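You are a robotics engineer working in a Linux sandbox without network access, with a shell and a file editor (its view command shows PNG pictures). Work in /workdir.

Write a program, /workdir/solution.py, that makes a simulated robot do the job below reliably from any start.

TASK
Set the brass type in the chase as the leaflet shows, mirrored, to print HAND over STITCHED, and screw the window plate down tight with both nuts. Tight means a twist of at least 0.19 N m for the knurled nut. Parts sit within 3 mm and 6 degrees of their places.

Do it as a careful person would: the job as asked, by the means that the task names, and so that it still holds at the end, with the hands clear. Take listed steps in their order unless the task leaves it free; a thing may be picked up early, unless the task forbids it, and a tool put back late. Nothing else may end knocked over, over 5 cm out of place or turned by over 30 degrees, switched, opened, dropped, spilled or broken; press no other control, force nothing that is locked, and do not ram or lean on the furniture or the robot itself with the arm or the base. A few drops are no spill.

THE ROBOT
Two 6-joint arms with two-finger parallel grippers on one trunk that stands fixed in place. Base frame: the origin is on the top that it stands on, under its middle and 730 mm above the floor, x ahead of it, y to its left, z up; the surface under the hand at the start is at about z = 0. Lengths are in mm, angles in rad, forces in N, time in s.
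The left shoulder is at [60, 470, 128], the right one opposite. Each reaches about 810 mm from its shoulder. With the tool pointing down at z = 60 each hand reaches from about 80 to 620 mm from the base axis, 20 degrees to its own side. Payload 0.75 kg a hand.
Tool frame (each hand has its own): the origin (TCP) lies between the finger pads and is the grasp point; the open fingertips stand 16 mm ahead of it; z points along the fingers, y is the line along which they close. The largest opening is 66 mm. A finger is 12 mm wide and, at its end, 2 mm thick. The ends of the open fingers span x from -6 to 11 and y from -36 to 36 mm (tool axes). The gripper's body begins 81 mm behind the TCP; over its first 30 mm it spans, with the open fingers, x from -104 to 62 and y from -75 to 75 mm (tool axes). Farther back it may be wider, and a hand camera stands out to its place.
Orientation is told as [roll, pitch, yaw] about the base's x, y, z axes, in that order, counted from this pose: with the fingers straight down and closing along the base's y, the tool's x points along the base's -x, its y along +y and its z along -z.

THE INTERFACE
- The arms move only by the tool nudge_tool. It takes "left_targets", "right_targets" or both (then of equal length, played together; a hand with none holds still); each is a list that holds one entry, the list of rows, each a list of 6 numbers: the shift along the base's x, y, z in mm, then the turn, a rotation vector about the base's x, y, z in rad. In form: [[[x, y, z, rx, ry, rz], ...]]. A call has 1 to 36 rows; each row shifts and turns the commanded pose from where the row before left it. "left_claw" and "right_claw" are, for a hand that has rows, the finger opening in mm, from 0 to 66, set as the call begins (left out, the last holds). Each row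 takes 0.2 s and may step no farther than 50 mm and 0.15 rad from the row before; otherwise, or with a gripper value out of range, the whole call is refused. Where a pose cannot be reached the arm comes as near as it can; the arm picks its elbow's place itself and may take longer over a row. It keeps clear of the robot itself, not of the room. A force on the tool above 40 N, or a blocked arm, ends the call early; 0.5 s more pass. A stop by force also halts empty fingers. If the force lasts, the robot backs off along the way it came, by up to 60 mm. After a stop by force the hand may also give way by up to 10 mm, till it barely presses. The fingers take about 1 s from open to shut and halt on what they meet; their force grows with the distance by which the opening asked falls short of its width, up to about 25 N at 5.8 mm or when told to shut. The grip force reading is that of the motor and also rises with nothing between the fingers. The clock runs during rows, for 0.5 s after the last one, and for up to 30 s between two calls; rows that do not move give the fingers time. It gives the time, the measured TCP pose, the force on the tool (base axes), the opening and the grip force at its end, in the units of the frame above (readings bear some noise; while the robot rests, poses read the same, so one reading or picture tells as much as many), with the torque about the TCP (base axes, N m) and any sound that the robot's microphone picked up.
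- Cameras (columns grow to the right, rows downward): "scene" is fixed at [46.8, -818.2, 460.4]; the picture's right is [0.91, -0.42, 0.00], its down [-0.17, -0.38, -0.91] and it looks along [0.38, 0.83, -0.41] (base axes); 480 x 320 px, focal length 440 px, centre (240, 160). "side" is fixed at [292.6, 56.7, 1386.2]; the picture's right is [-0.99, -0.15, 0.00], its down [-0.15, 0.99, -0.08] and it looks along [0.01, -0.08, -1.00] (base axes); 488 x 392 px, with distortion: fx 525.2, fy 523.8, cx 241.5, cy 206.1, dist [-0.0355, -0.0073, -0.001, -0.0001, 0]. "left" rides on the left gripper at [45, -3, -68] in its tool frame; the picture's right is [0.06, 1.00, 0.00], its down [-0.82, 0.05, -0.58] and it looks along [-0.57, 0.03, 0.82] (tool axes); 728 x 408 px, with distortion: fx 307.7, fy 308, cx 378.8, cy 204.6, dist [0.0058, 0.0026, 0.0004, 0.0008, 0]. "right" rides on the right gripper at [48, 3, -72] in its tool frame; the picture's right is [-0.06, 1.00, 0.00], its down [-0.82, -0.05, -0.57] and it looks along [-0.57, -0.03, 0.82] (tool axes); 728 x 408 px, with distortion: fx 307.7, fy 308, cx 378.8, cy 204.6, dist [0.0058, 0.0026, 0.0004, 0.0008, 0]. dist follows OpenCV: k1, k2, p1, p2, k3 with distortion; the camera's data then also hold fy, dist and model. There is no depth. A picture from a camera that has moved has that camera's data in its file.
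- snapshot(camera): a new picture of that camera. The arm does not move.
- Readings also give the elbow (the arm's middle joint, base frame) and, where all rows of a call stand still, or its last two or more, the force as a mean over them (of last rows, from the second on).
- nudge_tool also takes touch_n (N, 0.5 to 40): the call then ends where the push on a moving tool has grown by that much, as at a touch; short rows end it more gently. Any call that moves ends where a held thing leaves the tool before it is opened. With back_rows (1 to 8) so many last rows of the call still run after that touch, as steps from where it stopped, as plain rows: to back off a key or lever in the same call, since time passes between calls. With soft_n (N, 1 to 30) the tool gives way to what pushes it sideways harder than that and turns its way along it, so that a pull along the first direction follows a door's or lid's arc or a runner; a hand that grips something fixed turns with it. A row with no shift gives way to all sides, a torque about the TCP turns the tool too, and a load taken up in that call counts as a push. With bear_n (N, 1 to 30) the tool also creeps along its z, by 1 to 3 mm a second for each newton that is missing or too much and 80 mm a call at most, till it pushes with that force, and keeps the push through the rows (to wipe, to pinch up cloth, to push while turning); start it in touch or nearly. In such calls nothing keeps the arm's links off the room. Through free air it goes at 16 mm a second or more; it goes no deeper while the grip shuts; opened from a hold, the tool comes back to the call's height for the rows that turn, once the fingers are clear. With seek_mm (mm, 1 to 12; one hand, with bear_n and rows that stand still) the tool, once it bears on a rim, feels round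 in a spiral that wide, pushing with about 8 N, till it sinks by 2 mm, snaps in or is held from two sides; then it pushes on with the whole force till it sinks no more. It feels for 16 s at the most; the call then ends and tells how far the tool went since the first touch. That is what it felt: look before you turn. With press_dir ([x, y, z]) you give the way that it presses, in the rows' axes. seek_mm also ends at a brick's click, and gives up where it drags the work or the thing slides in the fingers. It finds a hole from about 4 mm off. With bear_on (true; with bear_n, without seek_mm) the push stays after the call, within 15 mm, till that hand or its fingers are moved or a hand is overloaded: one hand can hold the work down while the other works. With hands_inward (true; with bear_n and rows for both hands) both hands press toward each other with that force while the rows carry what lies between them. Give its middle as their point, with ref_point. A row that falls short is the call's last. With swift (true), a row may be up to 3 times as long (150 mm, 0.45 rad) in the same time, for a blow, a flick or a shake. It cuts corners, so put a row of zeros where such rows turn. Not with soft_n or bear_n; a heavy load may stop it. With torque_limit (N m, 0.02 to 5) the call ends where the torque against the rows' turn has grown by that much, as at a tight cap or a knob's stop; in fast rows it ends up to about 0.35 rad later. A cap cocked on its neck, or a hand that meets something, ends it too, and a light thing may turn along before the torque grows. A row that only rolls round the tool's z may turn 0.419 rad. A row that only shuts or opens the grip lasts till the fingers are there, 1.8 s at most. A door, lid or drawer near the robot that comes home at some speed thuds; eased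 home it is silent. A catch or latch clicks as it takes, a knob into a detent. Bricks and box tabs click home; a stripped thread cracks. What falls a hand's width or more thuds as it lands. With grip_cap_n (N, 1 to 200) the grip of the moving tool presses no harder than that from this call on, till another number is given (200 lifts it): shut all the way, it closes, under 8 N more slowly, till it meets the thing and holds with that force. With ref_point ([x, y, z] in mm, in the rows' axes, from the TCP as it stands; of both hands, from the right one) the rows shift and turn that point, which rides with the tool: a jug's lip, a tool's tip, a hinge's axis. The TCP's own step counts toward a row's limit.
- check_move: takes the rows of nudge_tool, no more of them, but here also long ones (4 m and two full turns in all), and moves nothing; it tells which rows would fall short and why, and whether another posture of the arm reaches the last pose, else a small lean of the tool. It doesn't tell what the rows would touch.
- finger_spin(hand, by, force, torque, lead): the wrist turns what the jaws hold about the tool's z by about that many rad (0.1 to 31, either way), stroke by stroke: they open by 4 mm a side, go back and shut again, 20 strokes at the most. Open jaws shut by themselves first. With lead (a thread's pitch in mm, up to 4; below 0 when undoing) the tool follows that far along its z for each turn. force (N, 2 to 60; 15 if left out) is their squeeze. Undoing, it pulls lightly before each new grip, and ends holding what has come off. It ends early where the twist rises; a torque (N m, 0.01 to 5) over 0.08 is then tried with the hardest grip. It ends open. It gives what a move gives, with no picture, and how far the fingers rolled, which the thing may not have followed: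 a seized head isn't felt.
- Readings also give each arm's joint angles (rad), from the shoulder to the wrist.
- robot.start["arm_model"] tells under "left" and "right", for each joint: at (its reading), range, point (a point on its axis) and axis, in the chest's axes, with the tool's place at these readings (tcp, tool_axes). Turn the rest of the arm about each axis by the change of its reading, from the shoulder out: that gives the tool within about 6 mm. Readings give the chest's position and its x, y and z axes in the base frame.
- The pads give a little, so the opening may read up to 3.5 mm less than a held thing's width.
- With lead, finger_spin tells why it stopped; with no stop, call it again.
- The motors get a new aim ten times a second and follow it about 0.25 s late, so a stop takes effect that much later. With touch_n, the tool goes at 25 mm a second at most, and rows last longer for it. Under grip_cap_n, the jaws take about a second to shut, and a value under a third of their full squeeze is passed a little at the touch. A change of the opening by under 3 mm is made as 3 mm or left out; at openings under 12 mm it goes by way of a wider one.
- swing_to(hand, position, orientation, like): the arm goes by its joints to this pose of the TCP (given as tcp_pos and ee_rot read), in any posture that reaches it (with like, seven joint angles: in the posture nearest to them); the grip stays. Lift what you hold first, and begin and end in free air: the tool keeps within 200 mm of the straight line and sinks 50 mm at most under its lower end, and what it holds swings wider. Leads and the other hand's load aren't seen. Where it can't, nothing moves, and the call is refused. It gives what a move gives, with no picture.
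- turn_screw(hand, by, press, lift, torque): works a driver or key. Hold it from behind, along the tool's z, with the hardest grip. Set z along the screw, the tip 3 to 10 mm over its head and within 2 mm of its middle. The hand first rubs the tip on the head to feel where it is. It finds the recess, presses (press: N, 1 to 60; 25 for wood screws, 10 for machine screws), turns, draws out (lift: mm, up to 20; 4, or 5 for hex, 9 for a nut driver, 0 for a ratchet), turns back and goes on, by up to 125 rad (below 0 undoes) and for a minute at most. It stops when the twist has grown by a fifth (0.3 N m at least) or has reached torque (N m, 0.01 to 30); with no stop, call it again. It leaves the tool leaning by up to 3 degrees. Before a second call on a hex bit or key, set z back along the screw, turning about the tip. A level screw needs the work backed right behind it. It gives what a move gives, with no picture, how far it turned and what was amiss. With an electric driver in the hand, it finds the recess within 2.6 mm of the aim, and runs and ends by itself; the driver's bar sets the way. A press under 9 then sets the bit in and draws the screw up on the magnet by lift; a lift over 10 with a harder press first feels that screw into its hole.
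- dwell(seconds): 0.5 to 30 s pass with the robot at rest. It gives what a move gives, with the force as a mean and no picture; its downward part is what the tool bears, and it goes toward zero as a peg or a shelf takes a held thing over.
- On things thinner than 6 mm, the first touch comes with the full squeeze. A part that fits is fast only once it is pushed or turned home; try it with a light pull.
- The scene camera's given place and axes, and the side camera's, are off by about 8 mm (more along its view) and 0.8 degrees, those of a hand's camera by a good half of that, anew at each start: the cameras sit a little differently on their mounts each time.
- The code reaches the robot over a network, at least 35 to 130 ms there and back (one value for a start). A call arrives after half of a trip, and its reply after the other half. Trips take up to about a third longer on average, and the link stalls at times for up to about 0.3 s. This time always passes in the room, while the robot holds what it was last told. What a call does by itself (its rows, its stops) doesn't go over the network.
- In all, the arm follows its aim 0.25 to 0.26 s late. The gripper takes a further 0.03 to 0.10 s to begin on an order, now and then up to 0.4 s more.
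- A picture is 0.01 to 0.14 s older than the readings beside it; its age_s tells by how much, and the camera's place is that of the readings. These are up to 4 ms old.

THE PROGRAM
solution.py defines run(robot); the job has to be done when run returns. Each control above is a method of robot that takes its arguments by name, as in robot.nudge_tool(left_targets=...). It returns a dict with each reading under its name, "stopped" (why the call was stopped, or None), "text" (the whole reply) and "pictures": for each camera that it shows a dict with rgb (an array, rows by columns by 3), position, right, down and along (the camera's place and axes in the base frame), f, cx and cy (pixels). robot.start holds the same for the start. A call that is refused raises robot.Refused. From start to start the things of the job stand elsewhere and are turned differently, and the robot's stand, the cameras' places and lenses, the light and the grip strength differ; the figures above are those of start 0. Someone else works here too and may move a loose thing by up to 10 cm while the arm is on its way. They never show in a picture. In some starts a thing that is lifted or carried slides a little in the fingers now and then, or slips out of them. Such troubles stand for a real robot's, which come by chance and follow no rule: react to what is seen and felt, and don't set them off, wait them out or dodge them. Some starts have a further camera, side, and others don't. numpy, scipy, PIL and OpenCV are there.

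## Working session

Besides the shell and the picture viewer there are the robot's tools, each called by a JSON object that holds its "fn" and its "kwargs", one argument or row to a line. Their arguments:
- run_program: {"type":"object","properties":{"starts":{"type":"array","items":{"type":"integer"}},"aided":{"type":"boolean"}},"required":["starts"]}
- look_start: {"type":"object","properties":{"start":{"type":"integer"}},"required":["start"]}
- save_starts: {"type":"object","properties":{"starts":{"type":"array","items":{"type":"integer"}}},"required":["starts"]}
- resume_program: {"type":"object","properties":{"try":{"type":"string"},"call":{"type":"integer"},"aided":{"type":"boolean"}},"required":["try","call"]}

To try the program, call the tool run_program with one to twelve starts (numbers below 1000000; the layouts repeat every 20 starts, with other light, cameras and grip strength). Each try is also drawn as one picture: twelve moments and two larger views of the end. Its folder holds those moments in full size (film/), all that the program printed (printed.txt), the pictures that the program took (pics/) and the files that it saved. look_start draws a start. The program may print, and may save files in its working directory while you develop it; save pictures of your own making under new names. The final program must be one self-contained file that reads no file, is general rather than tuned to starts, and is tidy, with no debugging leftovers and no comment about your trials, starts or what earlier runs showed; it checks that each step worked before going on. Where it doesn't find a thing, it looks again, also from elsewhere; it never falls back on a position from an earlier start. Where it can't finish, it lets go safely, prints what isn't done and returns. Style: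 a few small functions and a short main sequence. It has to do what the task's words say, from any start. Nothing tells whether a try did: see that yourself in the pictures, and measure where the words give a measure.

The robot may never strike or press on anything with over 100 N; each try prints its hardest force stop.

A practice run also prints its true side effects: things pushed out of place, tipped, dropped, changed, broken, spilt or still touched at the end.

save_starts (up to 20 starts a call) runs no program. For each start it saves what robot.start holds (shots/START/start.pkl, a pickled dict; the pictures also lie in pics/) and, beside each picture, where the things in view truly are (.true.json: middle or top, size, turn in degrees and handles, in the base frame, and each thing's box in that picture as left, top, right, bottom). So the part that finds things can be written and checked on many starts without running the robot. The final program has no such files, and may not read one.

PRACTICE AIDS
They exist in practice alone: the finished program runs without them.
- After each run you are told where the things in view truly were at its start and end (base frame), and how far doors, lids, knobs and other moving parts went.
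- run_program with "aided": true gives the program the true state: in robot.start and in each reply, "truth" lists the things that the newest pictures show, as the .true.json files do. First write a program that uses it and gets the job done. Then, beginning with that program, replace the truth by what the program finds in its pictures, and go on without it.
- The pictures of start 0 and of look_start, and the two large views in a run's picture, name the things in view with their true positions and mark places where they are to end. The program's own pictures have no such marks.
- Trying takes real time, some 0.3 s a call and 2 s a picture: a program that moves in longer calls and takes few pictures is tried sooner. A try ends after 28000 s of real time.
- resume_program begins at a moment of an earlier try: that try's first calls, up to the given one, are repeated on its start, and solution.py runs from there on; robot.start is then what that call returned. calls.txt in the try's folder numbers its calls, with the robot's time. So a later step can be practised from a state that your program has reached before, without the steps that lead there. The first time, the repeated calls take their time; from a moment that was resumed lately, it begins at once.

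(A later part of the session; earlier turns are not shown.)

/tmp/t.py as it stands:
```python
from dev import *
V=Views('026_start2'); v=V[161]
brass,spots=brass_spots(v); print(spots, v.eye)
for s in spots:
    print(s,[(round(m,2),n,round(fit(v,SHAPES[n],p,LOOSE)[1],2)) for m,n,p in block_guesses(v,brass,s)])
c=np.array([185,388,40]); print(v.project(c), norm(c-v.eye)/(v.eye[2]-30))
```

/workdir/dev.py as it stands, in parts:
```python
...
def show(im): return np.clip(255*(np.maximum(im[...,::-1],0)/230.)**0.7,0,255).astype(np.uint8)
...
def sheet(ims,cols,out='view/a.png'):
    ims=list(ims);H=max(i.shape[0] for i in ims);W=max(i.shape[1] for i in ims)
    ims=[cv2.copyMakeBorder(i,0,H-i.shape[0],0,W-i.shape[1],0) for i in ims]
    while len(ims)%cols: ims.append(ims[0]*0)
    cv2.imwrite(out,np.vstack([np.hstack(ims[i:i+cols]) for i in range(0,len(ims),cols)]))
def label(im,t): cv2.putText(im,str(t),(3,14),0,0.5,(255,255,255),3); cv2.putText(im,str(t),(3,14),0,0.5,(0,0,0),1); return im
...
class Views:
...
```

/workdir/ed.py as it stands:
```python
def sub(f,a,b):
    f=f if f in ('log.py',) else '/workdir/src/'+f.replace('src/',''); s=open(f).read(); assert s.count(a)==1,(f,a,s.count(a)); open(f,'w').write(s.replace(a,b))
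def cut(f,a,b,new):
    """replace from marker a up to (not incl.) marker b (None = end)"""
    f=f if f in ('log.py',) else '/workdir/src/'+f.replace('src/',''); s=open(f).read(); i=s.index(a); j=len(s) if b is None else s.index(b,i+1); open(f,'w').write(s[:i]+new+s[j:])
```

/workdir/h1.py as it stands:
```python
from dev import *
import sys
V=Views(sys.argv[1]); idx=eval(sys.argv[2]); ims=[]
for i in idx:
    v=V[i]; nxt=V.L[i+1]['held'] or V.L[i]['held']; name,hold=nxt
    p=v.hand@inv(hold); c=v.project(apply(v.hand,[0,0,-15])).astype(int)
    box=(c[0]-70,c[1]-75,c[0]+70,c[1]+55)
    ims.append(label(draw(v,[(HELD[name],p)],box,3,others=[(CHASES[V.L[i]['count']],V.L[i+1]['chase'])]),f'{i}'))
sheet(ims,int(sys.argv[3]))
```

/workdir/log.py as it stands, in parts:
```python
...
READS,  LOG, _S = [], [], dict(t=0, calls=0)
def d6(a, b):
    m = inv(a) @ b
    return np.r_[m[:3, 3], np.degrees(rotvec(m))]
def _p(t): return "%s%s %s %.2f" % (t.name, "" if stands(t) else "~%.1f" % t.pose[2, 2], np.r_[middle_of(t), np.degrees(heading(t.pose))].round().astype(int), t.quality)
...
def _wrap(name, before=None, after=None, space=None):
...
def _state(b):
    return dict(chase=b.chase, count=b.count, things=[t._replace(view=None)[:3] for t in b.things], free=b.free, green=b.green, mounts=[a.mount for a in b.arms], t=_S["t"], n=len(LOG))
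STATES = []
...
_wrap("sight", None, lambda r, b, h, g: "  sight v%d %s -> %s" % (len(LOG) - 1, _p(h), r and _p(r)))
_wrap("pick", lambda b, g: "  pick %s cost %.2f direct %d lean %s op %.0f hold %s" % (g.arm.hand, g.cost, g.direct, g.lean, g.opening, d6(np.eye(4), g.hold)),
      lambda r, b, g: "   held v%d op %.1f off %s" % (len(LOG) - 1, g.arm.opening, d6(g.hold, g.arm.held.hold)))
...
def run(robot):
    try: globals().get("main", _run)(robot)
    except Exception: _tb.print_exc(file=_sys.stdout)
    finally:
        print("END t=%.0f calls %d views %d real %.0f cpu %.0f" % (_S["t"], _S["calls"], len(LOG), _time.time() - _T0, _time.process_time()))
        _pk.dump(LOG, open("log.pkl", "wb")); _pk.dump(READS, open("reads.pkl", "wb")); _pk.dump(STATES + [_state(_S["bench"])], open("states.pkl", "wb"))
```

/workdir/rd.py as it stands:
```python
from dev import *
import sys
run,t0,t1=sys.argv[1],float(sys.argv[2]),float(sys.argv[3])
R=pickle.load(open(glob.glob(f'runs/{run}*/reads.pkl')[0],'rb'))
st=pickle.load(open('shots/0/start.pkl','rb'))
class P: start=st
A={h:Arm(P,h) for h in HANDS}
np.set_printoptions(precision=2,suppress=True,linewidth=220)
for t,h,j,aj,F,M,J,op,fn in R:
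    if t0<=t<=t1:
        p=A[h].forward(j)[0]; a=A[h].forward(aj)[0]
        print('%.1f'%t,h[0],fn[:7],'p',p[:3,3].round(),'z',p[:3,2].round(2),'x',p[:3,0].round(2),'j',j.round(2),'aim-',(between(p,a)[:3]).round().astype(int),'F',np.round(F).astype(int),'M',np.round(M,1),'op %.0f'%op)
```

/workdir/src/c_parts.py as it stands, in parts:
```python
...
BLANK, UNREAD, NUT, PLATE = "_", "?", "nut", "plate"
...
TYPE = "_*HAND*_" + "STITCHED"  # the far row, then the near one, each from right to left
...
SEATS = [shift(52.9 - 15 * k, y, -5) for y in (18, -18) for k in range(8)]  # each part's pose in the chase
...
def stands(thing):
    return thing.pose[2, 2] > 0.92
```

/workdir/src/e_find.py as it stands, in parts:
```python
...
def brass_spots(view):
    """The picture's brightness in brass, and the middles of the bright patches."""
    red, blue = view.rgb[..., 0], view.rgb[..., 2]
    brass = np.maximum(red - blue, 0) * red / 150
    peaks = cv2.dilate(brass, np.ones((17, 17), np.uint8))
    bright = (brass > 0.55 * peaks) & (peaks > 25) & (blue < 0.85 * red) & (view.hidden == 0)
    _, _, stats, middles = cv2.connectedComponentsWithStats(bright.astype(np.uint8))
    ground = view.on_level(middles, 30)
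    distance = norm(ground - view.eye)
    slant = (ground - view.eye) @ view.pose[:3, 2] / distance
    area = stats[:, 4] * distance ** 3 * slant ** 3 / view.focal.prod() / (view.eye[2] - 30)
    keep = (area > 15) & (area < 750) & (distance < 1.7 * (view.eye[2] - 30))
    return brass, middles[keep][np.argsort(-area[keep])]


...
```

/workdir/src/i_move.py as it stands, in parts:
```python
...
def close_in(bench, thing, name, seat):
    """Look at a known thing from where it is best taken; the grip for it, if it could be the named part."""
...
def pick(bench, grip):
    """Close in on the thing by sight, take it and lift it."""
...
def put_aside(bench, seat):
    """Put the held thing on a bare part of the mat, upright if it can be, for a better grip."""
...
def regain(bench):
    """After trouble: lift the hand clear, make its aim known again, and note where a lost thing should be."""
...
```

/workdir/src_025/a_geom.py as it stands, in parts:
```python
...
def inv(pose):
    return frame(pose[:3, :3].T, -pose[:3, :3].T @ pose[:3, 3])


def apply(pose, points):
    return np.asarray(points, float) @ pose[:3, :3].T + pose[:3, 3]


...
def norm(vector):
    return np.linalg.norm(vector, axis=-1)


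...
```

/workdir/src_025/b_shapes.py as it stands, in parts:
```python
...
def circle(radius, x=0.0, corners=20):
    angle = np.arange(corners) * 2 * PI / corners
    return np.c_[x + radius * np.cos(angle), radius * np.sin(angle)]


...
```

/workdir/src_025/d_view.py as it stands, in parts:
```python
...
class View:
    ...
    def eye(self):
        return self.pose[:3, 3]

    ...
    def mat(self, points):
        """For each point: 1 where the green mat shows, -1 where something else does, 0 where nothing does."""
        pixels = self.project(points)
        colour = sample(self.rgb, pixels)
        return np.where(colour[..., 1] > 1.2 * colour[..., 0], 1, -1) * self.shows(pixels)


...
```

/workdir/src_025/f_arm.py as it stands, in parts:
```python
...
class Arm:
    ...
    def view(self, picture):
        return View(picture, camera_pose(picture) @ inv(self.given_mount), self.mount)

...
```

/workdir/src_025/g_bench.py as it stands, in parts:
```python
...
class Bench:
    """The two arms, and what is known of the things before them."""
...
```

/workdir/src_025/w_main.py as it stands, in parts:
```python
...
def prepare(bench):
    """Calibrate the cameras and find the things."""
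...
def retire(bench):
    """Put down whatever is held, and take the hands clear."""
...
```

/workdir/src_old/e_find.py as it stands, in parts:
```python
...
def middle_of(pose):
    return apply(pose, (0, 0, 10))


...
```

```bash
cd /workdir && cat > py <<'EOF'
#!/bin/bash
cd /workdir; PYTHONPATH=/workdir:$PYTHONPATH exec python3 "$@"
EOF
chmod +x py; ./py /tmp/t.py
```

```text
[[358.22  58.58]
 [389.04 115.07]
 [372.71 113.2 ]
 [405.39 116.53]
 [436.91  56.82]
 [366.68  29.01]
 [486.41   9.41]] [297.61 461.32 122.46]
[358.22  58.58] [(np.float32(0.94), '?', np.float64(0.82)), (np.float32(0.9), '?', np.float64(0.42)), (np.float32(0.9), '?', np.float64(0.32)), (np.float32(0.89), '_', np.float64(0.65)), (np.float32(0.87), '_', np.float64(0.3))]
[389.04 115.07] [(np.float32(0.7), '?', np.float64(0.45)), (np.float32(0.7), '?', np.float64(0.35)), (np.float32(0.67), '?', np.float64(0.33)), (np.float32(0.67), '_', np.float64(0.27)), (np.float32(0.67), '_', np.float64(0.36))]
[372.71 113.2 ] [(np.float32(0.82), 'I', np.float64(0.19))]
[405.39 116.53] [(np.float32(0.77), 'I', np.float64(0.13)), (np.float32(0.63), 'A', np.float64(0.13)), (np.float32(0.63), 'A', np.float64(0.09))]
[436.91  56.82] [(np.float32(0.61), 'I', np.float64(0.09)), (np.float32(0.6), 'E', np.float64(0.14))]
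[366.68  29.01] []
[486.41   9.41] [(np.float32(0.7), 'I', np.float64(0.19)), (np.float32(0.67), 'E', 0.0), (np.float32(0.66), 'A', np.float64(0.21)), (np.float32(0.65), 'A', np.float64(0.2)), (np.float32(0.64), '*', np.float64(0.25))]
[381.5  146.28] 1.7051281402687792
```

```bash
cd /workdir && cat > /tmp/e.py <<'EOF'
from ed import *
sub('e_find.py','(distance < 1.7 * (view.eye[2] - 30))','(distance < max(1.7 * (view.eye[2] - 30), 220))')
sub('log.py','''def d6(a, b):''','''import builtins as _bi
_F = []
def print(*a, **k):
    if not _F: _F.append(open("trace.txt", "w"))
    _bi.print(*a, file=_F[0], flush=True)
    if str(a[0]).startswith(("END", "Not done", "The type", "RESULT")): _bi.print(*a)
def d6(a, b):''')
sub('log.py','''    except Exception: _tb.print_exc(file=_sys.stdout)''','''    except Exception: print("END", _tb.format_exc())''')
sub('log.py','''_wrap("pick", lambda b, g: "  pick %s cost %.2f direct %d lean %s op %.0f hold %s" % (g.arm.hand, g.cost, g.direct, g.lean, g.opening, d6(np.eye(4), g.hold)),''',
'''_wrap("choose_grip", None, lambda r, b, t, *a: None if r else "  NO GRIP " + _p(t))
_wrap("pick", lambda b, g: "  pick %s cost %.2f direct %d lean %s op %.0f x %s z %s" % (g.arm.hand, g.cost, g.direct, g.lean and round(g.lean, 2), g.opening, *((g.thing.pose @ g.hold)[:3, [0, 2]].T * 10)),''')
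EOF
./py /tmp/e.py; cat > x4.py <<'EOF'

def rescue(bench, thing):
    name = thing.name; trouble = None; bench.failed = []
    seat = _S["seat"] = SEATS[17] if name == NUT else SEATS[TYPE.index(name) if name in TYPE else 11]
    name = NUT if name == NUT else "E" if name == UNREAD else name
    moves = 0
    for n in range(8):
        try:
            if trouble: regain(bench)
            trouble = None
            if not bench.arm.held:
                thing = min((t for t in bench.things if (t.name == NUT) == (name == NUT) and t.name != PLATE), key=lambda t: norm(middle_of(t)[:2] - middle_of(thing)[:2]))
                grip = close_in(bench, thing, name, seat)
                if grip is None:
                    near = min((t for t in bench.things if t.name != PLATE), key=lambda t: norm(middle_of(t)[:2] - middle_of(thing)[:2]))
                    if moves and stands(near) and norm(middle_of(near)[:2] - middle_of(thing)[:2]) < 40: return "ok(%s) %d/%d" % (near.name, moves, n)
                    return "LOST %d/%d" % (moves, n)
                thing = grip.thing
                if moves and grip.direct and stands(thing): return "ok %d/%d" % (moves, n)
                pick(bench, grip)
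            put_aside(bench, seat); thing = bench.things[-1]; moves += 1
        except (Trouble, bench.arm.robot.Refused) as error:
            trouble = error
    return "FAILED %d" % moves

def main(robot):
    bench = Bench(robot); prepare(bench); out = []
    plate = [t for t in bench.things if t.name == PLATE]
    for t in list(bench.things):
        if t.name == PLATE: continue
        m = middle_of(t)
        if plate and t.name == NUT and (abs(apply(inv(plate[0].pose), m)[:2]) < (135, 50)).all(): out.append("byplate"); continue
        off = (t.view.mat(np.c_[circle(22) + m[:2], np.full(20, m[2] - 8)]) > 0).sum() < 12
        hard = not stands(t) or min(norm(m[:2] - a.points[1, :2]) for a in bench.arms) < 190 or norm(m[:2]) < 120 or off and m[2] < 20
        if hard:
            print("== RESCUE", _p(t), "t=%.0f view %d" % (_S["t"], len(LOG))); STATES.append(_state(bench))
            out.append(_p(t) + " " + rescue(bench, t))
    print("RESULT", len(bench.things), out)
    retire(bench)
EOF
./build.sh log.py x4.py && python3 -c "import solution" && ./py p1.py "[0,2,12]"
```

```text
1745 solution.py
0 [337. -60.] 1s _:r0(0.2) *:r0(0.2) H:l-20(0.5) A:l-20(0.5) N:r0(0.2) D:l-10(0.4) *:none _:r0(0.3) S:r0(0.1) T:r0(0.1) I:l-20(0.5) T:r0(0.2) C:l10(0.6) H:l-10(0.2) E:l0(0.2) D:r-9(3.4)r0(0.2)
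2 [250.  46.] 2s _:r0(0.2) *:r0(0.1) H:l9(0.4) A:l0(0.1) N:r10(0.4) D:l0(0.2) *:l99(1.7)l0(0.0) _:l0(0.0) S:r0(0.3) T:r0(0.2) I:l0(0.1) T:r10(0.4) C:l0(0.1) H:l0(0.0) E:none D:l0(0.0)
12 [303.  10.] 1s _:l-20(2.0) *:r99(1.3)r-9(0.2) H:l0(0.3) A:l0(0.2) N:l0(0.2) D:l0(0.2) *:none _:r0(6.1) S:r-10(0.3) T:r9(0.5) I:l0(0.2) T:r0(0.3) C:l0(0.3) H:l0(4.5) E:l10(0.3) D:l10(0.4)
```

{"fn": "run_program", "kwargs": {
  "starts": [2,5,7,11,12,13],
  "aided": true
}}

```text
start 2: the program ran to its end; ended at 235 s after 260 calls; force stops 2, the hardest at 54 N; side effects: none; picture: runs/027_start2/film.png
truly, at the start (base frame, mm): type chase middle [250.0, 46.0, 29.0], turned -90.0 degrees; letter a block middle [239.0, 294.0, 27.0], turned 102.0 degrees; letter c block middle [346.0, 305.0, 27.0], turned 70.0 degrees; letter d block middle [350.0, 258.0, 27.0], turned -167.0 degrees; letter d block middle [192.0, 234.0, 27.0], turned 21.0 degrees; letter e block middle [203.0, 424.0, 7.0], turned -103.0 degrees; letter h block middle [187.0, 394.0, 27.0], turned -148.0 degrees; letter h block middle [379.0, 176.0, 27.0], turned 8.0 degrees; letter i block middle [317.0, 28.0, 27.0], turned 173.0 degrees; letter n block middle [327.0, -105.0, 27.0], turned 70.0 degrees; letter s block middle [376.0, -118.0, 27.0], turned -177.0 degrees; letter t block middle [316.0, -289.0, 27.0], turned 2.0 degrees; letter t block middle [332.0, -229.0, 27.0], turned 40.0 degrees; blank spacing block middle [189.0, -162.0, 25.0], turned -80.0 degrees; blank spacing block middle [348.0, 122.0, 25.0], turned 136.0 degrees; lozenge block middle [235.0, -188.0, 27.0], turned -123.0 degrees
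truly, at the end (base frame, mm): type chase middle [250.0, 46.0, 29.0], turned -90.0 degrees; letter a block middle [239.0, 294.0, 27.0], turned 102.0 degrees; letter c block middle [346.0, 305.0, 27.0], turned 70.0 degrees; letter d block middle [350.0, 258.0, 27.0], turned -167.0 degrees; letter d block middle [192.0, 234.0, 27.0], turned 21.0 degrees; letter e block middle [313.0, 161.0, 27.0], turned -61.0 degrees; letter h block middle [319.0, 82.0, 27.0], turned -90.0 degrees; letter h block middle [379.0, 176.0, 27.0], turned 8.0 degrees; letter i block middle [317.0, 28.0, 27.0], turned 173.0 degrees; letter n block middle [327.0, -105.0, 27.0], turned 70.0 degrees; letter s block middle [376.0, -118.0, 27.0], turned -177.0 degrees; letter t block middle [316.0, -289.0, 27.0], turned 2.0 degrees; letter t block middle [332.0, -229.0, 27.0], turned 40.0 degrees; blank spacing block middle [189.0, -162.0, 25.0], turned -80.0 degrees; blank spacing block middle [348.0, 122.0, 25.0], turned 136.0 degrees; lozenge block middle [235.0, -188.0, 27.0], turned -123.0 degrees
RESULT 18 ['nut~0.6 [  82  334    8 -176] 0.98 LOST 0/1', 'H [178 391  25  33] 0.85 ok 1/1', '?~0.0 [194 421   0 121] 0.93 ok 2/2', 'nut~0.1 [ 126 -315   11  -95] 0.98 LOST 0/1']
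END t=235 calls 113 views 48 real 419 cpu 36

start 5: the program ran to its end; ended at 276 s after 293 calls; force stops 1, the hardest at 44 N; side effects: none; picture: runs/027_start5/film.png
truly, at the start (base frame, mm): type chase middle [250.0, 46.0, 29.0], turned -90.0 degrees; letter a block middle [320.0, 343.0, 27.0], turned 21.0 degrees; letter c block middle [276.0, 272.0, 27.0], turned -116.0 degrees; letter d block middle [313.0, 52.0, 27.0], turned 144.0 degrees; letter d block middle [210.0, 245.0, 27.0], turned 139.0 degrees; letter e block middle [270.0, 341.0, 27.0], turned 36.0 degrees; letter h block middle [289.0, 425.0, 9.0], turned -138.0 degrees; letter h block middle [320.0, 264.0, 27.0], turned -68.0 degrees; letter i block middle [343.0, 231.0, 27.0], turned 85.0 degrees; letter n block middle [372.0, 7.0, 27.0], turned 160.0 degrees; letter s block middle [285.0, -171.0, 27.0], turned -90.0 degrees; letter t block middle [287.0, -273.0, 27.0], turned 140.0 degrees; letter t block middle [247.0, -263.0, 27.0], turned -113.0 degrees; blank spacing block middle [317.0, -99.0, 25.0], turned -167.0 degrees; blank spacing block middle [350.0, -142.0, 25.0], turned 65.0 degrees; lozenge block middle [168.0, -326.0, 7.0], turned -106.0 degrees
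truly, at the end (base frame, mm): type chase middle [250.0, 46.0, 29.0], turned -90.0 degrees; letter a block middle [343.0, 23.0, 27.0], turned -64.0 degrees; letter c block middle [276.0, 272.0, 27.0], turned -116.0 degrees; letter d block middle [313.0, 52.0, 27.0], turned 144.0 degrees; letter d block middle [210.0, 245.0, 27.0], turned 139.0 degrees; letter e block middle [270.0, 341.0, 27.0], turned 36.0 degrees; letter h block middle [289.0, 425.0, 9.0], turned -138.0 degrees; letter h block middle [342.0, 83.0, 27.0], turned -65.0 degrees; letter i block middle [343.0, 231.0, 27.0], turned 85.0 degrees; letter n block middle [372.0, 7.0, 27.0], turned 160.0 degrees; letter s block middle [285.0, -171.0, 27.0], turned -90.0 degrees; letter t block middle [287.0, -273.0, 27.0], turned 140.0 degrees; letter t block middle [247.0, -263.0, 27.0], turned -113.0 degrees; blank spacing block middle [317.0, -99.0, 25.0], turned -167.0 degrees; blank spacing block middle [350.0, -142.0, 25.0], turned 65.0 degrees; lozenge block middle [323.0, 158.0, 27.0], turned -117.0 degrees
RESULT 19 ['?~-0.2 [ 280  408   -1 -134] 0.90 LOST 0/0', 'H [305 247  18 -63] 0.88 ok 1/1', 'A [300 327  13  24] 0.96 ok 1/1', 'nut~0.5 [ 90 -23  10 173] 0.96 ok 1/1', '?~0.0 [ 151 -312   10 -128] 0.95 ok(*) 2/3']
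END t=276 calls 155 views 66 real 501 cpu 40

start 7: the program ran to its end; ended at 195 s after 291 calls; force stops 0; side effects: none; picture: runs/027_start7/film.png
truly, at the start (base frame, mm): type chase middle [250.0, 46.0, 29.0], turned -90.0 degrees; letter a block middle [337.0, 268.0, 27.0], turned -32.0 degrees; letter c block middle [337.0, 336.0, 27.0], turned -133.0 degrees; letter d block middle [318.0, 164.0, 27.0], turned -122.0 degrees; letter d block middle [310.0, 210.0, 27.0], turned 37.0 degrees; letter e block middle [359.0, 375.0, 27.0], turned 169.0 degrees; letter h block middle [183.0, 423.0, 7.0], turned 79.0 degrees; letter h block middle [219.0, 223.0, 27.0], turned -139.0 degrees; letter i block middle [368.0, 230.0, 27.0], turned 9.0 degrees; letter n block middle [376.0, -86.0, 27.0], turned 107.0 degrees; letter s block middle [358.0, -151.0, 27.0], turned 124.0 degrees; letter t block middle [385.0, -226.0, 27.0], turned 28.0 degrees; letter t block middle [199.0, -248.0, 27.0], turned 165.0 degrees; blank spacing block middle [366.0, -29.0, 25.0], turned -20.0 degrees; blank spacing block middle [220.0, -127.0, 25.0], turned 170.0 degrees; lozenge block middle [329.0, -331.0, 9.0], turned -68.0 degrees
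truly, at the end (base frame, mm): type chase middle [250.0, 46.0, 29.0], turned -90.0 degrees; letter a block middle [337.0, 268.0, 27.0], turned -32.0 degrees; letter c block middle [337.0, 336.0, 27.0], turned -133.0 degrees; letter d block middle [318.0, 164.0, 27.0], turned -122.0 degrees; letter d block middle [310.0, 210.0, 27.0], turned 37.0 degrees; letter e block middle [359.0, 375.0, 27.0], turned 169.0 degrees; letter h block middle [183.0, 423.0, 7.0], turned 79.0 degrees; letter h block middle [219.0, 223.0, 27.0], turned -139.0 degrees; letter i block middle [368.0, 230.0, 27.0], turned 9.0 degrees; letter n block middle [376.0, -86.0, 27.0], turned 107.0 degrees; letter s block middle [358.0, -151.0, 27.0], turned 124.0 degrees; letter t block middle [385.0, -226.0, 27.0], turned 28.0 degrees; letter t block middle [199.0, -248.0, 27.0], turned 165.0 degrees; blank spacing block middle [366.0, -29.0, 25.0], turned -20.0 degrees; blank spacing block middle [220.0, -127.0, 25.0], turned 170.0 degrees; lozenge block middle [329.0, 41.0, 27.0], turned 154.0 degrees
RESULT 17 ['?~0.0 [165 425   3 176] 0.90 LOST 0/0', '_~-0.2 [317 272  10 144] 0.66 LOST 0/0', '?~-0.2 [ 316 -325   13  -70] 0.93 ok(*) 2/3', 'nut [ 56  12  14 126] 0.87 LOST 0/0']
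END t=195 calls 105 views 43 real 358 cpu 34

start 11: the program ran to its end; ended at 294 s after 275 calls; force stops 0; side effects: none; picture: runs/027_start11/film.png
truly, at the start (base frame, mm): type chase middle [250.0, -4.0, 29.0], turned -90.0 degrees; letter a block middle [343.0, 315.0, 27.0], turned -96.0 degrees; letter c block middle [186.0, 313.0, 27.0], turned 134.0 degrees; letter d block middle [360.0, 204.0, 27.0], turned -102.0 degrees; letter d block middle [382.0, 84.0, 27.0], turned 159.0 degrees; letter e block middle [333.0, 377.0, 9.0], turned -9.0 degrees; letter h block middle [331.0, 271.0, 27.0], turned 95.0 degrees; letter h block middle [219.0, 179.0, 27.0], turned -134.0 degrees; letter i block middle [349.0, 124.0, 27.0], turned 123.0 degrees; letter n block middle [368.0, -222.0, 27.0], turned -87.0 degrees; letter s block middle [317.0, -38.0, 27.0], turned 25.0 degrees; letter t block middle [378.0, -288.0, 27.0], turned 37.0 degrees; letter t block middle [325.0, -343.0, 27.0], turned 42.0 degrees; blank spacing block middle [191.0, -214.0, 25.0], turned -137.0 degrees; blank spacing block middle [328.0, -195.0, 25.0], turned -63.0 degrees; lozenge block middle [209.0, -343.0, 27.0], turned 102.0 degrees
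truly, at the end (base frame, mm): type chase middle [250.0, -4.0, 29.0], turned -90.0 degrees; letter a block middle [343.0, 315.0, 27.0], turned -96.0 degrees; letter c block middle [186.0, 313.0, 27.0], turned 134.0 degrees; letter d block middle [360.0, 204.0, 27.0], turned -102.0 degrees; letter d block middle [382.0, 84.0, 27.0], turned 159.0 degrees; letter e block middle [341.0, 34.0, 27.0], turned -152.0 degrees; letter h block middle [331.0, 271.0, 27.0], turned 95.0 degrees; letter h block middle [219.0, 179.0, 27.0], turned -134.0 degrees; letter i block middle [349.0, 124.0, 27.0], turned 123.0 degrees; letter n block middle [368.0, -222.0, 27.0], turned -87.0 degrees; letter s block middle [317.0, -38.0, 27.0], turned 25.0 degrees; letter t block middle [378.0, -288.0, 27.0], turned 37.0 degrees; letter t block middle [325.0, -343.0, 27.0], turned 42.0 degrees; blank spacing block middle [191.0, -214.0, 25.0], turned -137.0 degrees; blank spacing block middle [328.0, -195.0, 25.0], turned -63.0 degrees; lozenge block middle [339.0, -95.0, 27.0], turned 62.0 degrees
RESULT 19 ['?~-1.0 [356 307   8  90] 0.70 LOST 0/0', '?~-0.2 [331 363  -3 174] 0.93 ok 1/1', 'nut [  85 -168    0  121] 1.01 ok 1/2', '* [ 209 -357   21   98] 0.89 ok 1/1', '?~0.0 [ 250 -396    7  -74] 0.93 ok(*) 2/2', '_~0.0 [ 231 -375   37  133] 0.73 LOST 0/0']
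END t=294 calls 151 views 64 real 518 cpu 46

start 12: the program ran to its end; ended at 608 s after 1017 calls; force stops 0; side effects: none; picture: runs/027_start12/film.png
truly, at the start (base frame, mm): type chase middle [303.0, 10.0, 29.0], turned 92.0 degrees; letter a block middle [212.0, 353.0, 27.0], turned -29.0 degrees; letter c block middle [282.0, 392.0, 27.0], turned 107.0 degrees; letter d block middle [185.0, 238.0, 27.0], turned 44.0 degrees; letter d block middle [251.0, 212.0, 27.0], turned 72.0 degrees; letter e block middle [358.0, 358.0, 27.0], turned -20.0 degrees; letter h block middle [370.0, 320.0, 27.0], turned -163.0 degrees; letter h block middle [215.0, 93.0, 27.0], turned 113.0 degrees; letter i block middle [331.0, 185.0, 27.0], turned -11.0 degrees; letter n block middle [379.0, 135.0, 27.0], turned 19.0 degrees; letter s block middle [383.0, -45.0, 27.0], turned -15.0 degrees; letter t block middle [243.0, -251.0, 27.0], turned -126.0 degrees; letter t block middle [287.0, -233.0, 27.0], turned -93.0 degrees; blank spacing block middle [238.0, 15.0, 25.0], turned -173.0 degrees; blank spacing block middle [223.0, -53.0, 25.0], turned -55.0 degrees; lozenge block middle [235.0, -338.0, 7.0], turned 80.0 degrees
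truly, at the end (base frame, mm): type chase middle [303.0, 10.0, 29.0], turned 92.0 degrees; letter a block middle [224.0, 299.0, 27.0], turned -32.0 degrees; letter c block middle [282.0, 392.0, 27.0], turned 107.0 degrees; letter d block middle [185.0, 238.0, 27.0], turned 44.0 degrees; letter d block middle [251.0, 212.0, 27.0], turned 72.0 degrees; letter e block middle [358.0, 358.0, 27.0], turned -20.0 degrees; letter h block middle [370.0, 320.0, 27.0], turned -163.0 degrees; letter h block middle [237.0, 131.0, 27.0], turned 121.0 degrees; letter i block middle [331.0, 185.0, 27.0], turned -11.0 degrees; letter n block middle [379.0, 135.0, 27.0], turned 19.0 degrees; letter s block middle [383.0, -45.0, 27.0], turned -15.0 degrees; letter t block middle [243.0, -251.0, 27.0], turned -126.0 degrees; letter t block middle [287.0, -233.0, 27.0], turned -93.0 degrees; blank spacing block middle [238.0, 15.0, 25.0], turned -173.0 degrees; blank spacing block middle [223.0, -53.0, 25.0], turned -55.0 degrees; lozenge block middle [248.0, -92.0, 27.0], turned -125.0 degrees
RESULT 19 ['A [217 372  26 -28] 0.85 LOST 0/1', 'H [220 109  16 -66] 0.91 ok 1/1', 'byplate', '* [414 364  -1  10] 0.68 LOST 0/0', 'nut~0.1 [ 97 -73  28 -17] 0.86 FAILED 8', '?~0.0 [ 245 -341    7    9] 0.95 ok(*) 2/2', 'nut~0.1 [ 95 -40   2 -16] 0.96 FAILED 8']
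END t=608 calls 371 views 142 real 1236 cpu 89

start 13: the program ran to its end; ended at 445 s after 511 calls; force stops 0; side effects: none; picture: runs/027_start13/film.png
truly, at the start (base frame, mm): type chase middle [254.0, 57.0, 29.0], turned -91.0 degrees; letter a block middle [376.0, 393.0, 27.0], turned 146.0 degrees; letter c block middle [331.0, 389.0, 27.0], turned 107.0 degrees; letter d block middle [377.0, 230.0, 27.0], turned 49.0 degrees; letter d block middle [356.0, 44.0, 27.0], turned 23.0 degrees; letter e block middle [275.0, 398.0, 27.0], turned 55.0 degrees; letter h block middle [359.0, 290.0, 27.0], turned -165.0 degrees; letter h block middle [261.0, 215.0, 27.0], turned 17.0 degrees; letter i block middle [204.0, 210.0, 27.0], turned -124.0 degrees; letter n block middle [387.0, -53.0, 27.0], turned -18.0 degrees; letter s block middle [242.0, -155.0, 27.0], turned 174.0 degrees; letter t block middle [361.0, -220.0, 27.0], turned 11.0 degrees; letter t block middle [323.0, -310.0, 7.0], turned 17.0 degrees; blank spacing block middle [374.0, -161.0, 25.0], turned 73.0 degrees; blank spacing block middle [371.0, 99.0, 25.0], turned 69.0 degrees; lozenge block middle [225.0, -288.0, 27.0], turned 154.0 degrees
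truly, at the end (base frame, mm): type chase middle [254.0, 57.0, 29.0], turned -91.0 degrees; letter a block middle [376.0, 393.0, 27.0], turned 146.0 degrees; letter c block middle [331.0, 389.0, 27.0], turned 107.0 degrees; letter d block middle [377.0, 230.0, 27.0], turned 49.0 degrees; letter d block middle [356.0, 44.0, 27.0], turned 23.0 degrees; letter e block middle [275.0, 398.0, 27.0], turned 55.0 degrees; letter h block middle [359.0, 290.0, 27.0], turned -165.0 degrees; letter h block middle [261.0, 215.0, 27.0], turned 17.0 degrees; letter i block middle [204.0, 210.0, 27.0], turned -124.0 degrees; letter n block middle [387.0, -53.0, 27.0], turned -18.0 degrees; letter s block middle [242.0, -155.0, 27.0], turned 174.0 degrees; letter t block middle [361.0, -220.0, 27.0], turned 11.0 degrees; letter t block middle [184.0, -63.0, 27.0], turned 82.0 degrees; blank spacing block middle [374.0, -161.0, 25.0], turned 73.0 degrees; blank spacing block middle [371.0, 99.0, 25.0], turned 69.0 degrees; lozenge block middle [225.0, -288.0, 27.0], turned 154.0 degrees
RESULT 20 ['nut~0.6 [ 91 352  13 179] 0.97 LOST 0/0', '* [328 465   8 105] 0.69 LOST 0/0', '_ [383   3  16 160] 0.70 LOST 0/0', '?~-1.0 [ 304 -317   13  167] 0.94 FAILED 6', '?~-0.0 [ 334 -305   12    1] 0.93 ok(T) 1/2', 'nut [75 20  0  4] 1.01 ok 1/1']
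END t=445 calls 232 views 95 real 723 cpu 64
```

```bash
cd /workdir && for s in 2 5 7; do echo "#### $s"; sed -n '/== RESCUE/,$p' runs/027_start$s/trace.txt | grep -v RESULT | cut -c1-150; done
```

```text
#### 2
== RESCUE nut~0.6 [  82  334    8 -176] 0.98 t=37 view 20
  sight v20 nut~0.6 [  82  334    8 -176] 0.98 -> nut~0.6 [  86  339   14 -171] 0.88
  pick left cost 8.00 direct 1 lean None op 40 x [-9.4  0.9  3.2] z [ 2.6 -4.   8.8]
   TROUBLE stopped in row 1 (left hand): the force on the tool passed its limit at 41 N (the readings are from after the stop); the commanded pose is 
  sight v24 nut~0.6 [  86  339   14 -171] 0.88 -> nut~0.6 [  86  341   13 -178] 0.97
  sight v25 nut~0.6 [  86  341   13 -178] 0.97 -> None
== RESCUE H [178 391  25  33] 0.85 t=102 view 26
  sight v26 H [178 391  25  33] 0.85 -> H [ 181  391   25 -147] 0.91
  pick left cost 3.34 direct 0 lean None op 28 x [ 5.3 -8.4 -1.4] z [ 1.  -1.   9.9]
   held v30 op 13.9 off [-1.7  0.1 -0.4 -0.5 -0.  -0.3]
  ASIDE v31 H [320  80  25 -90] 1.00
  sight v32 H [320  80  25 -90] 1.00 -> H [316  82  25 -90] 0.90
== RESCUE ?~0.0 [194 421   0 121] 0.93 t=140 view 33
  sight v33 _~0.0 [197 419   2  14] 0.89 -> ?~-0.0 [199 418   7 -93] 0.92
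  pick left cost 4.96 direct 0 lean 0.0 op 32 x [ 9.8 -1.9 -0. ] z [ 0.   0.1 10. ]
   held v36 op 22.4 off [-2.5  0.3 -1.1 -0.   0.6 -0.6]
  ASIDE v37 ?~0.0 [320 160  22 -58] 1.00
  sight v38 ?~0.0 [320 160  22 -58] 1.00 -> ?~-0.1 [ 319  157   26 -127] 0.86
  pick left cost 1.44 direct 1 lean None op 28 x [ 7.5  4.1 -5.3] z [4.5 2.8 8.5]
   held v41 op 12.7 off [ 0.7  0.   1.3 -2.  -0.1 -1.8]
  ASIDE v44 ? [320 160  25 -57] 1.00
  sight v45 ? [320 160  25 -57] 1.00 -> E [310 161  26 -61] 0.89
== RESCUE nut~0.1 [ 126 -315   11  -95] 0.98 t=211 view 46
  sight v46 nut~0.1 [ 126 -315   11  -95] 0.98 -> nut~0.0 [ 133 -320    2 -140] 0.92
  pick right cost 2.05 direct 1 lean None op 40 x [ 0.5  9.4 -3.4] z [0.2 3.4 9.4]
   TROUBLE stopped in row 1 (right hand): the force on the tool passed its limit at 54 N (the readings are from after the stop); the commanded pose is
  sight v47 nut~0.0 [ 133 -320    2 -140] 0.92 -> None
   TROUBLE None
END t=235 calls 113 views 48 real 419 cpu 36
#### 5
== RESCUE ?~-0.2 [ 280  408   -1 -134] 0.90 t=36 view 20
  sight v20 ?~-0.2 [ 280  408   -1 -134] 0.90 -> None
== RESCUE H [305 247  18 -63] 0.88 t=62 view 21
  sight v21 H [305 247  18 -63] 0.88 -> H [316 257  24 -63] 0.83
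  pick left cost 0.03 direct 1 lean None op 28 x [ 4.5 -8.9  0.5] z [-0.   0.5 10. ]
   held v24 op 12.9 off [-0.6 -0.1 -1.1  0.1 -0.2  0.4]
  ASIDE v25 H [340  80  25 -60] 1.00
  sight v26 H [340  80  25 -60] 1.00 -> H [337  75  25 -60] 0.94
== RESCUE A [300 327  13  24] 0.96 t=86 view 27
  sight v27 A [329 344  32  27] 0.92 -> A [320 334  26  26] 0.93
  pick left cost 0.08 direct 1 lean None op 28 x [ 9.   4.3 -0. ] z [-0.2  0.6 10. ]
   held v31 op 12.9 off [ 1.  -0.1 -1.   0.2 -0.  -0.2]
  ASIDE v32 A [340  20  25 -60] 1.00
  sight v33 A [340  20  25 -60] 1.00 -> A [338  15  25 -60] 0.93
== RESCUE nut~0.5 [ 90 -23  10 173] 0.96 t=112 view 34
  sight v34 nut~0.5 [ 90 -23  10 173] 0.96 -> nut~0.6 [  82    3   21 -176] 0.95
  pick right cost 6.21 direct 0 lean 0.17 op 40 x [ 9.8 -0.3 -1.7] z [ 1.7 -0.1  9.8]
   held v38 op 25.1 off [-0.9  0.   0.4 -0.1  0.2 -0.5]
  ASIDE v39 nut~0.6 [ 240 -120   28  150] 1.00
  sight v40 nut~0.6 [ 240 -120   28  150] 1.00 -> nut [ 235 -109   31    1] 1.03
  sight v41 nut [ 235 -109   31    1] 1.03 -> nut [ 231 -110   22  -61] 1.00
== RESCUE ?~0.0 [ 151 -312   10 -128] 0.95 t=162 view 42
  sight v42 ?~0.0 [ 151 -312   10 -128] 0.95 -> _~-0.1 [ 159 -315    5   88] 0.83
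  pick right cost 3.21 direct 0 lean 0.0 op 28 x [ 4.5  8.9 -0. ] z [ 0.5 -0.3 10. ]
   TROUBLE stopped in row 1 (right hand): the force on the tool passed its limit at 44 N (the readings are from after the stop); the commanded pose is
  sight v46 _~-0.1 [ 159 -315    5   88] 0.83 -> ?~-0.0 [ 157 -316    6   29] 0.96
  pick right cost 4.85 direct 0 lean 0.35 op 28 x [ 4.5  8.3 -3.4] z [1.6 3.  9.4]
   held v50 op 19.0 off [ 0.8  0.1 -0.1  0.2  1.1  0.2]
  ASIDE v51 ?~-0.0 [340 -40  23 163] 1.00
  sight v52 ?~-0.0 [340 -40  23 163] 1.00 -> ?~-0.1 [345 -34  28 139] 0.85
  pick right cost 1.51 direct 1 lean None op 28 x [ 7.5 -4.  -5.3] z [ 4.5 -2.7  8.5]
   held v59 op 12.9 off [-0.7  0.5  4.6 -0.8 -6.6 -0.2]
  ASIDE v64 ? [ 320  160   25 -119] 1.00
  sight v65 ? [ 320  160   25 -119] 1.00 -> * [319 150  25  68] 0.89
   TROUBLE None
END t=276 calls 155 views 66 real 501 cpu 40
#### 7
== RESCUE ?~0.0 [165 425   3 176] 0.90 t=36 view 20
  NO GRIP ?~0.0 [165 425   3 176] 0.90
== RESCUE _~-0.2 [317 272  10 144] 0.66 t=36 view 20
  sight v20 _~-0.2 [317 272  10 144] 0.66 -> None
== RESCUE ?~-0.2 [ 316 -325   13  -70] 0.93 t=61 view 21
  sight v21 ?~-0.2 [ 316 -325   13  -70] 0.93 -> ?~-0.2 [ 327 -339    3  -72] 0.95
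  pick right cost 2.00 direct 1 lean None op 28 x [-8.1 -2.6 -5.3] z [-5.1 -1.6  8.5]
   TROUBLE the hand does not get to the block
  sight v28 ?~-0.2 [ 327 -339    3  -72] 0.95 -> ?~-0.2 [ 326 -332    8  -71] 0.89
  pick right cost 3.20 direct 0 lean 0.0 op 37 x [-3.1  9.5  0. ] z [-1.6 -0.5  9.9]
   held v31 op 22.0 off [0.7 0.1 0.1 1.3 0.8 0.2]
  ASIDE v32 ?~-0.0 [ 320  -80   25 -150] 1.00
  sight v33 ?~-0.0 [ 320  -80   25 -150] 1.00 -> ?~-0.2 [ 314  -82   23 -149] 0.96
  pick right cost 1.63 direct 1 lean None op 28 x [-4.4  7.2 -5.3] z [-2.7  4.6  8.5]
   held v40 op 14.0 off [-1.  -0.1 -0.9 -0.4  0.5 -0.8]
  ASIDE v41 ? [340  40  25 151] 1.00
  sight v42 ? [340  40  25 151] 1.00 -> * [325  46  28 157] 0.97
== RESCUE nut [ 56  12  14 126] 0.87 t=180 view 43
  NO GRIP nut [ 56  12  14 126] 0.87
   TROUBLE None
END t=195 calls 105 views 43 real 358 cpu 34
```

```bash
cd /workdir && cat > v4.py <<'EOF'
from dev import *
import sys
# v4.py cols scale run:idx,idx ... (crop x 200..560,y 0..260)
cols,sc=int(sys.argv[1]),float(sys.argv[2]); ims=[]
for a in sys.argv[3:]:
    r,idx=a.split(':'); V=Views(r)
    for i in eval('['+idx+']'): ims.append(label(cv2.resize(show(V[i].rgb)[:240,230:530],None,fx=sc,fy=sc,interpolation=cv2.INTER_CUBIC),f'{r[-2:]} {i} {V.L[i]["tag"]}'))
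sheet(ims,cols)
EOF
python3 v4.py 5 1 027_start2:20,21,22,23,24,25,46,47 027_start5:20,42,43,44,45,46 027_start7:21,22,23,24,26,27
```

```text
(no output)
```

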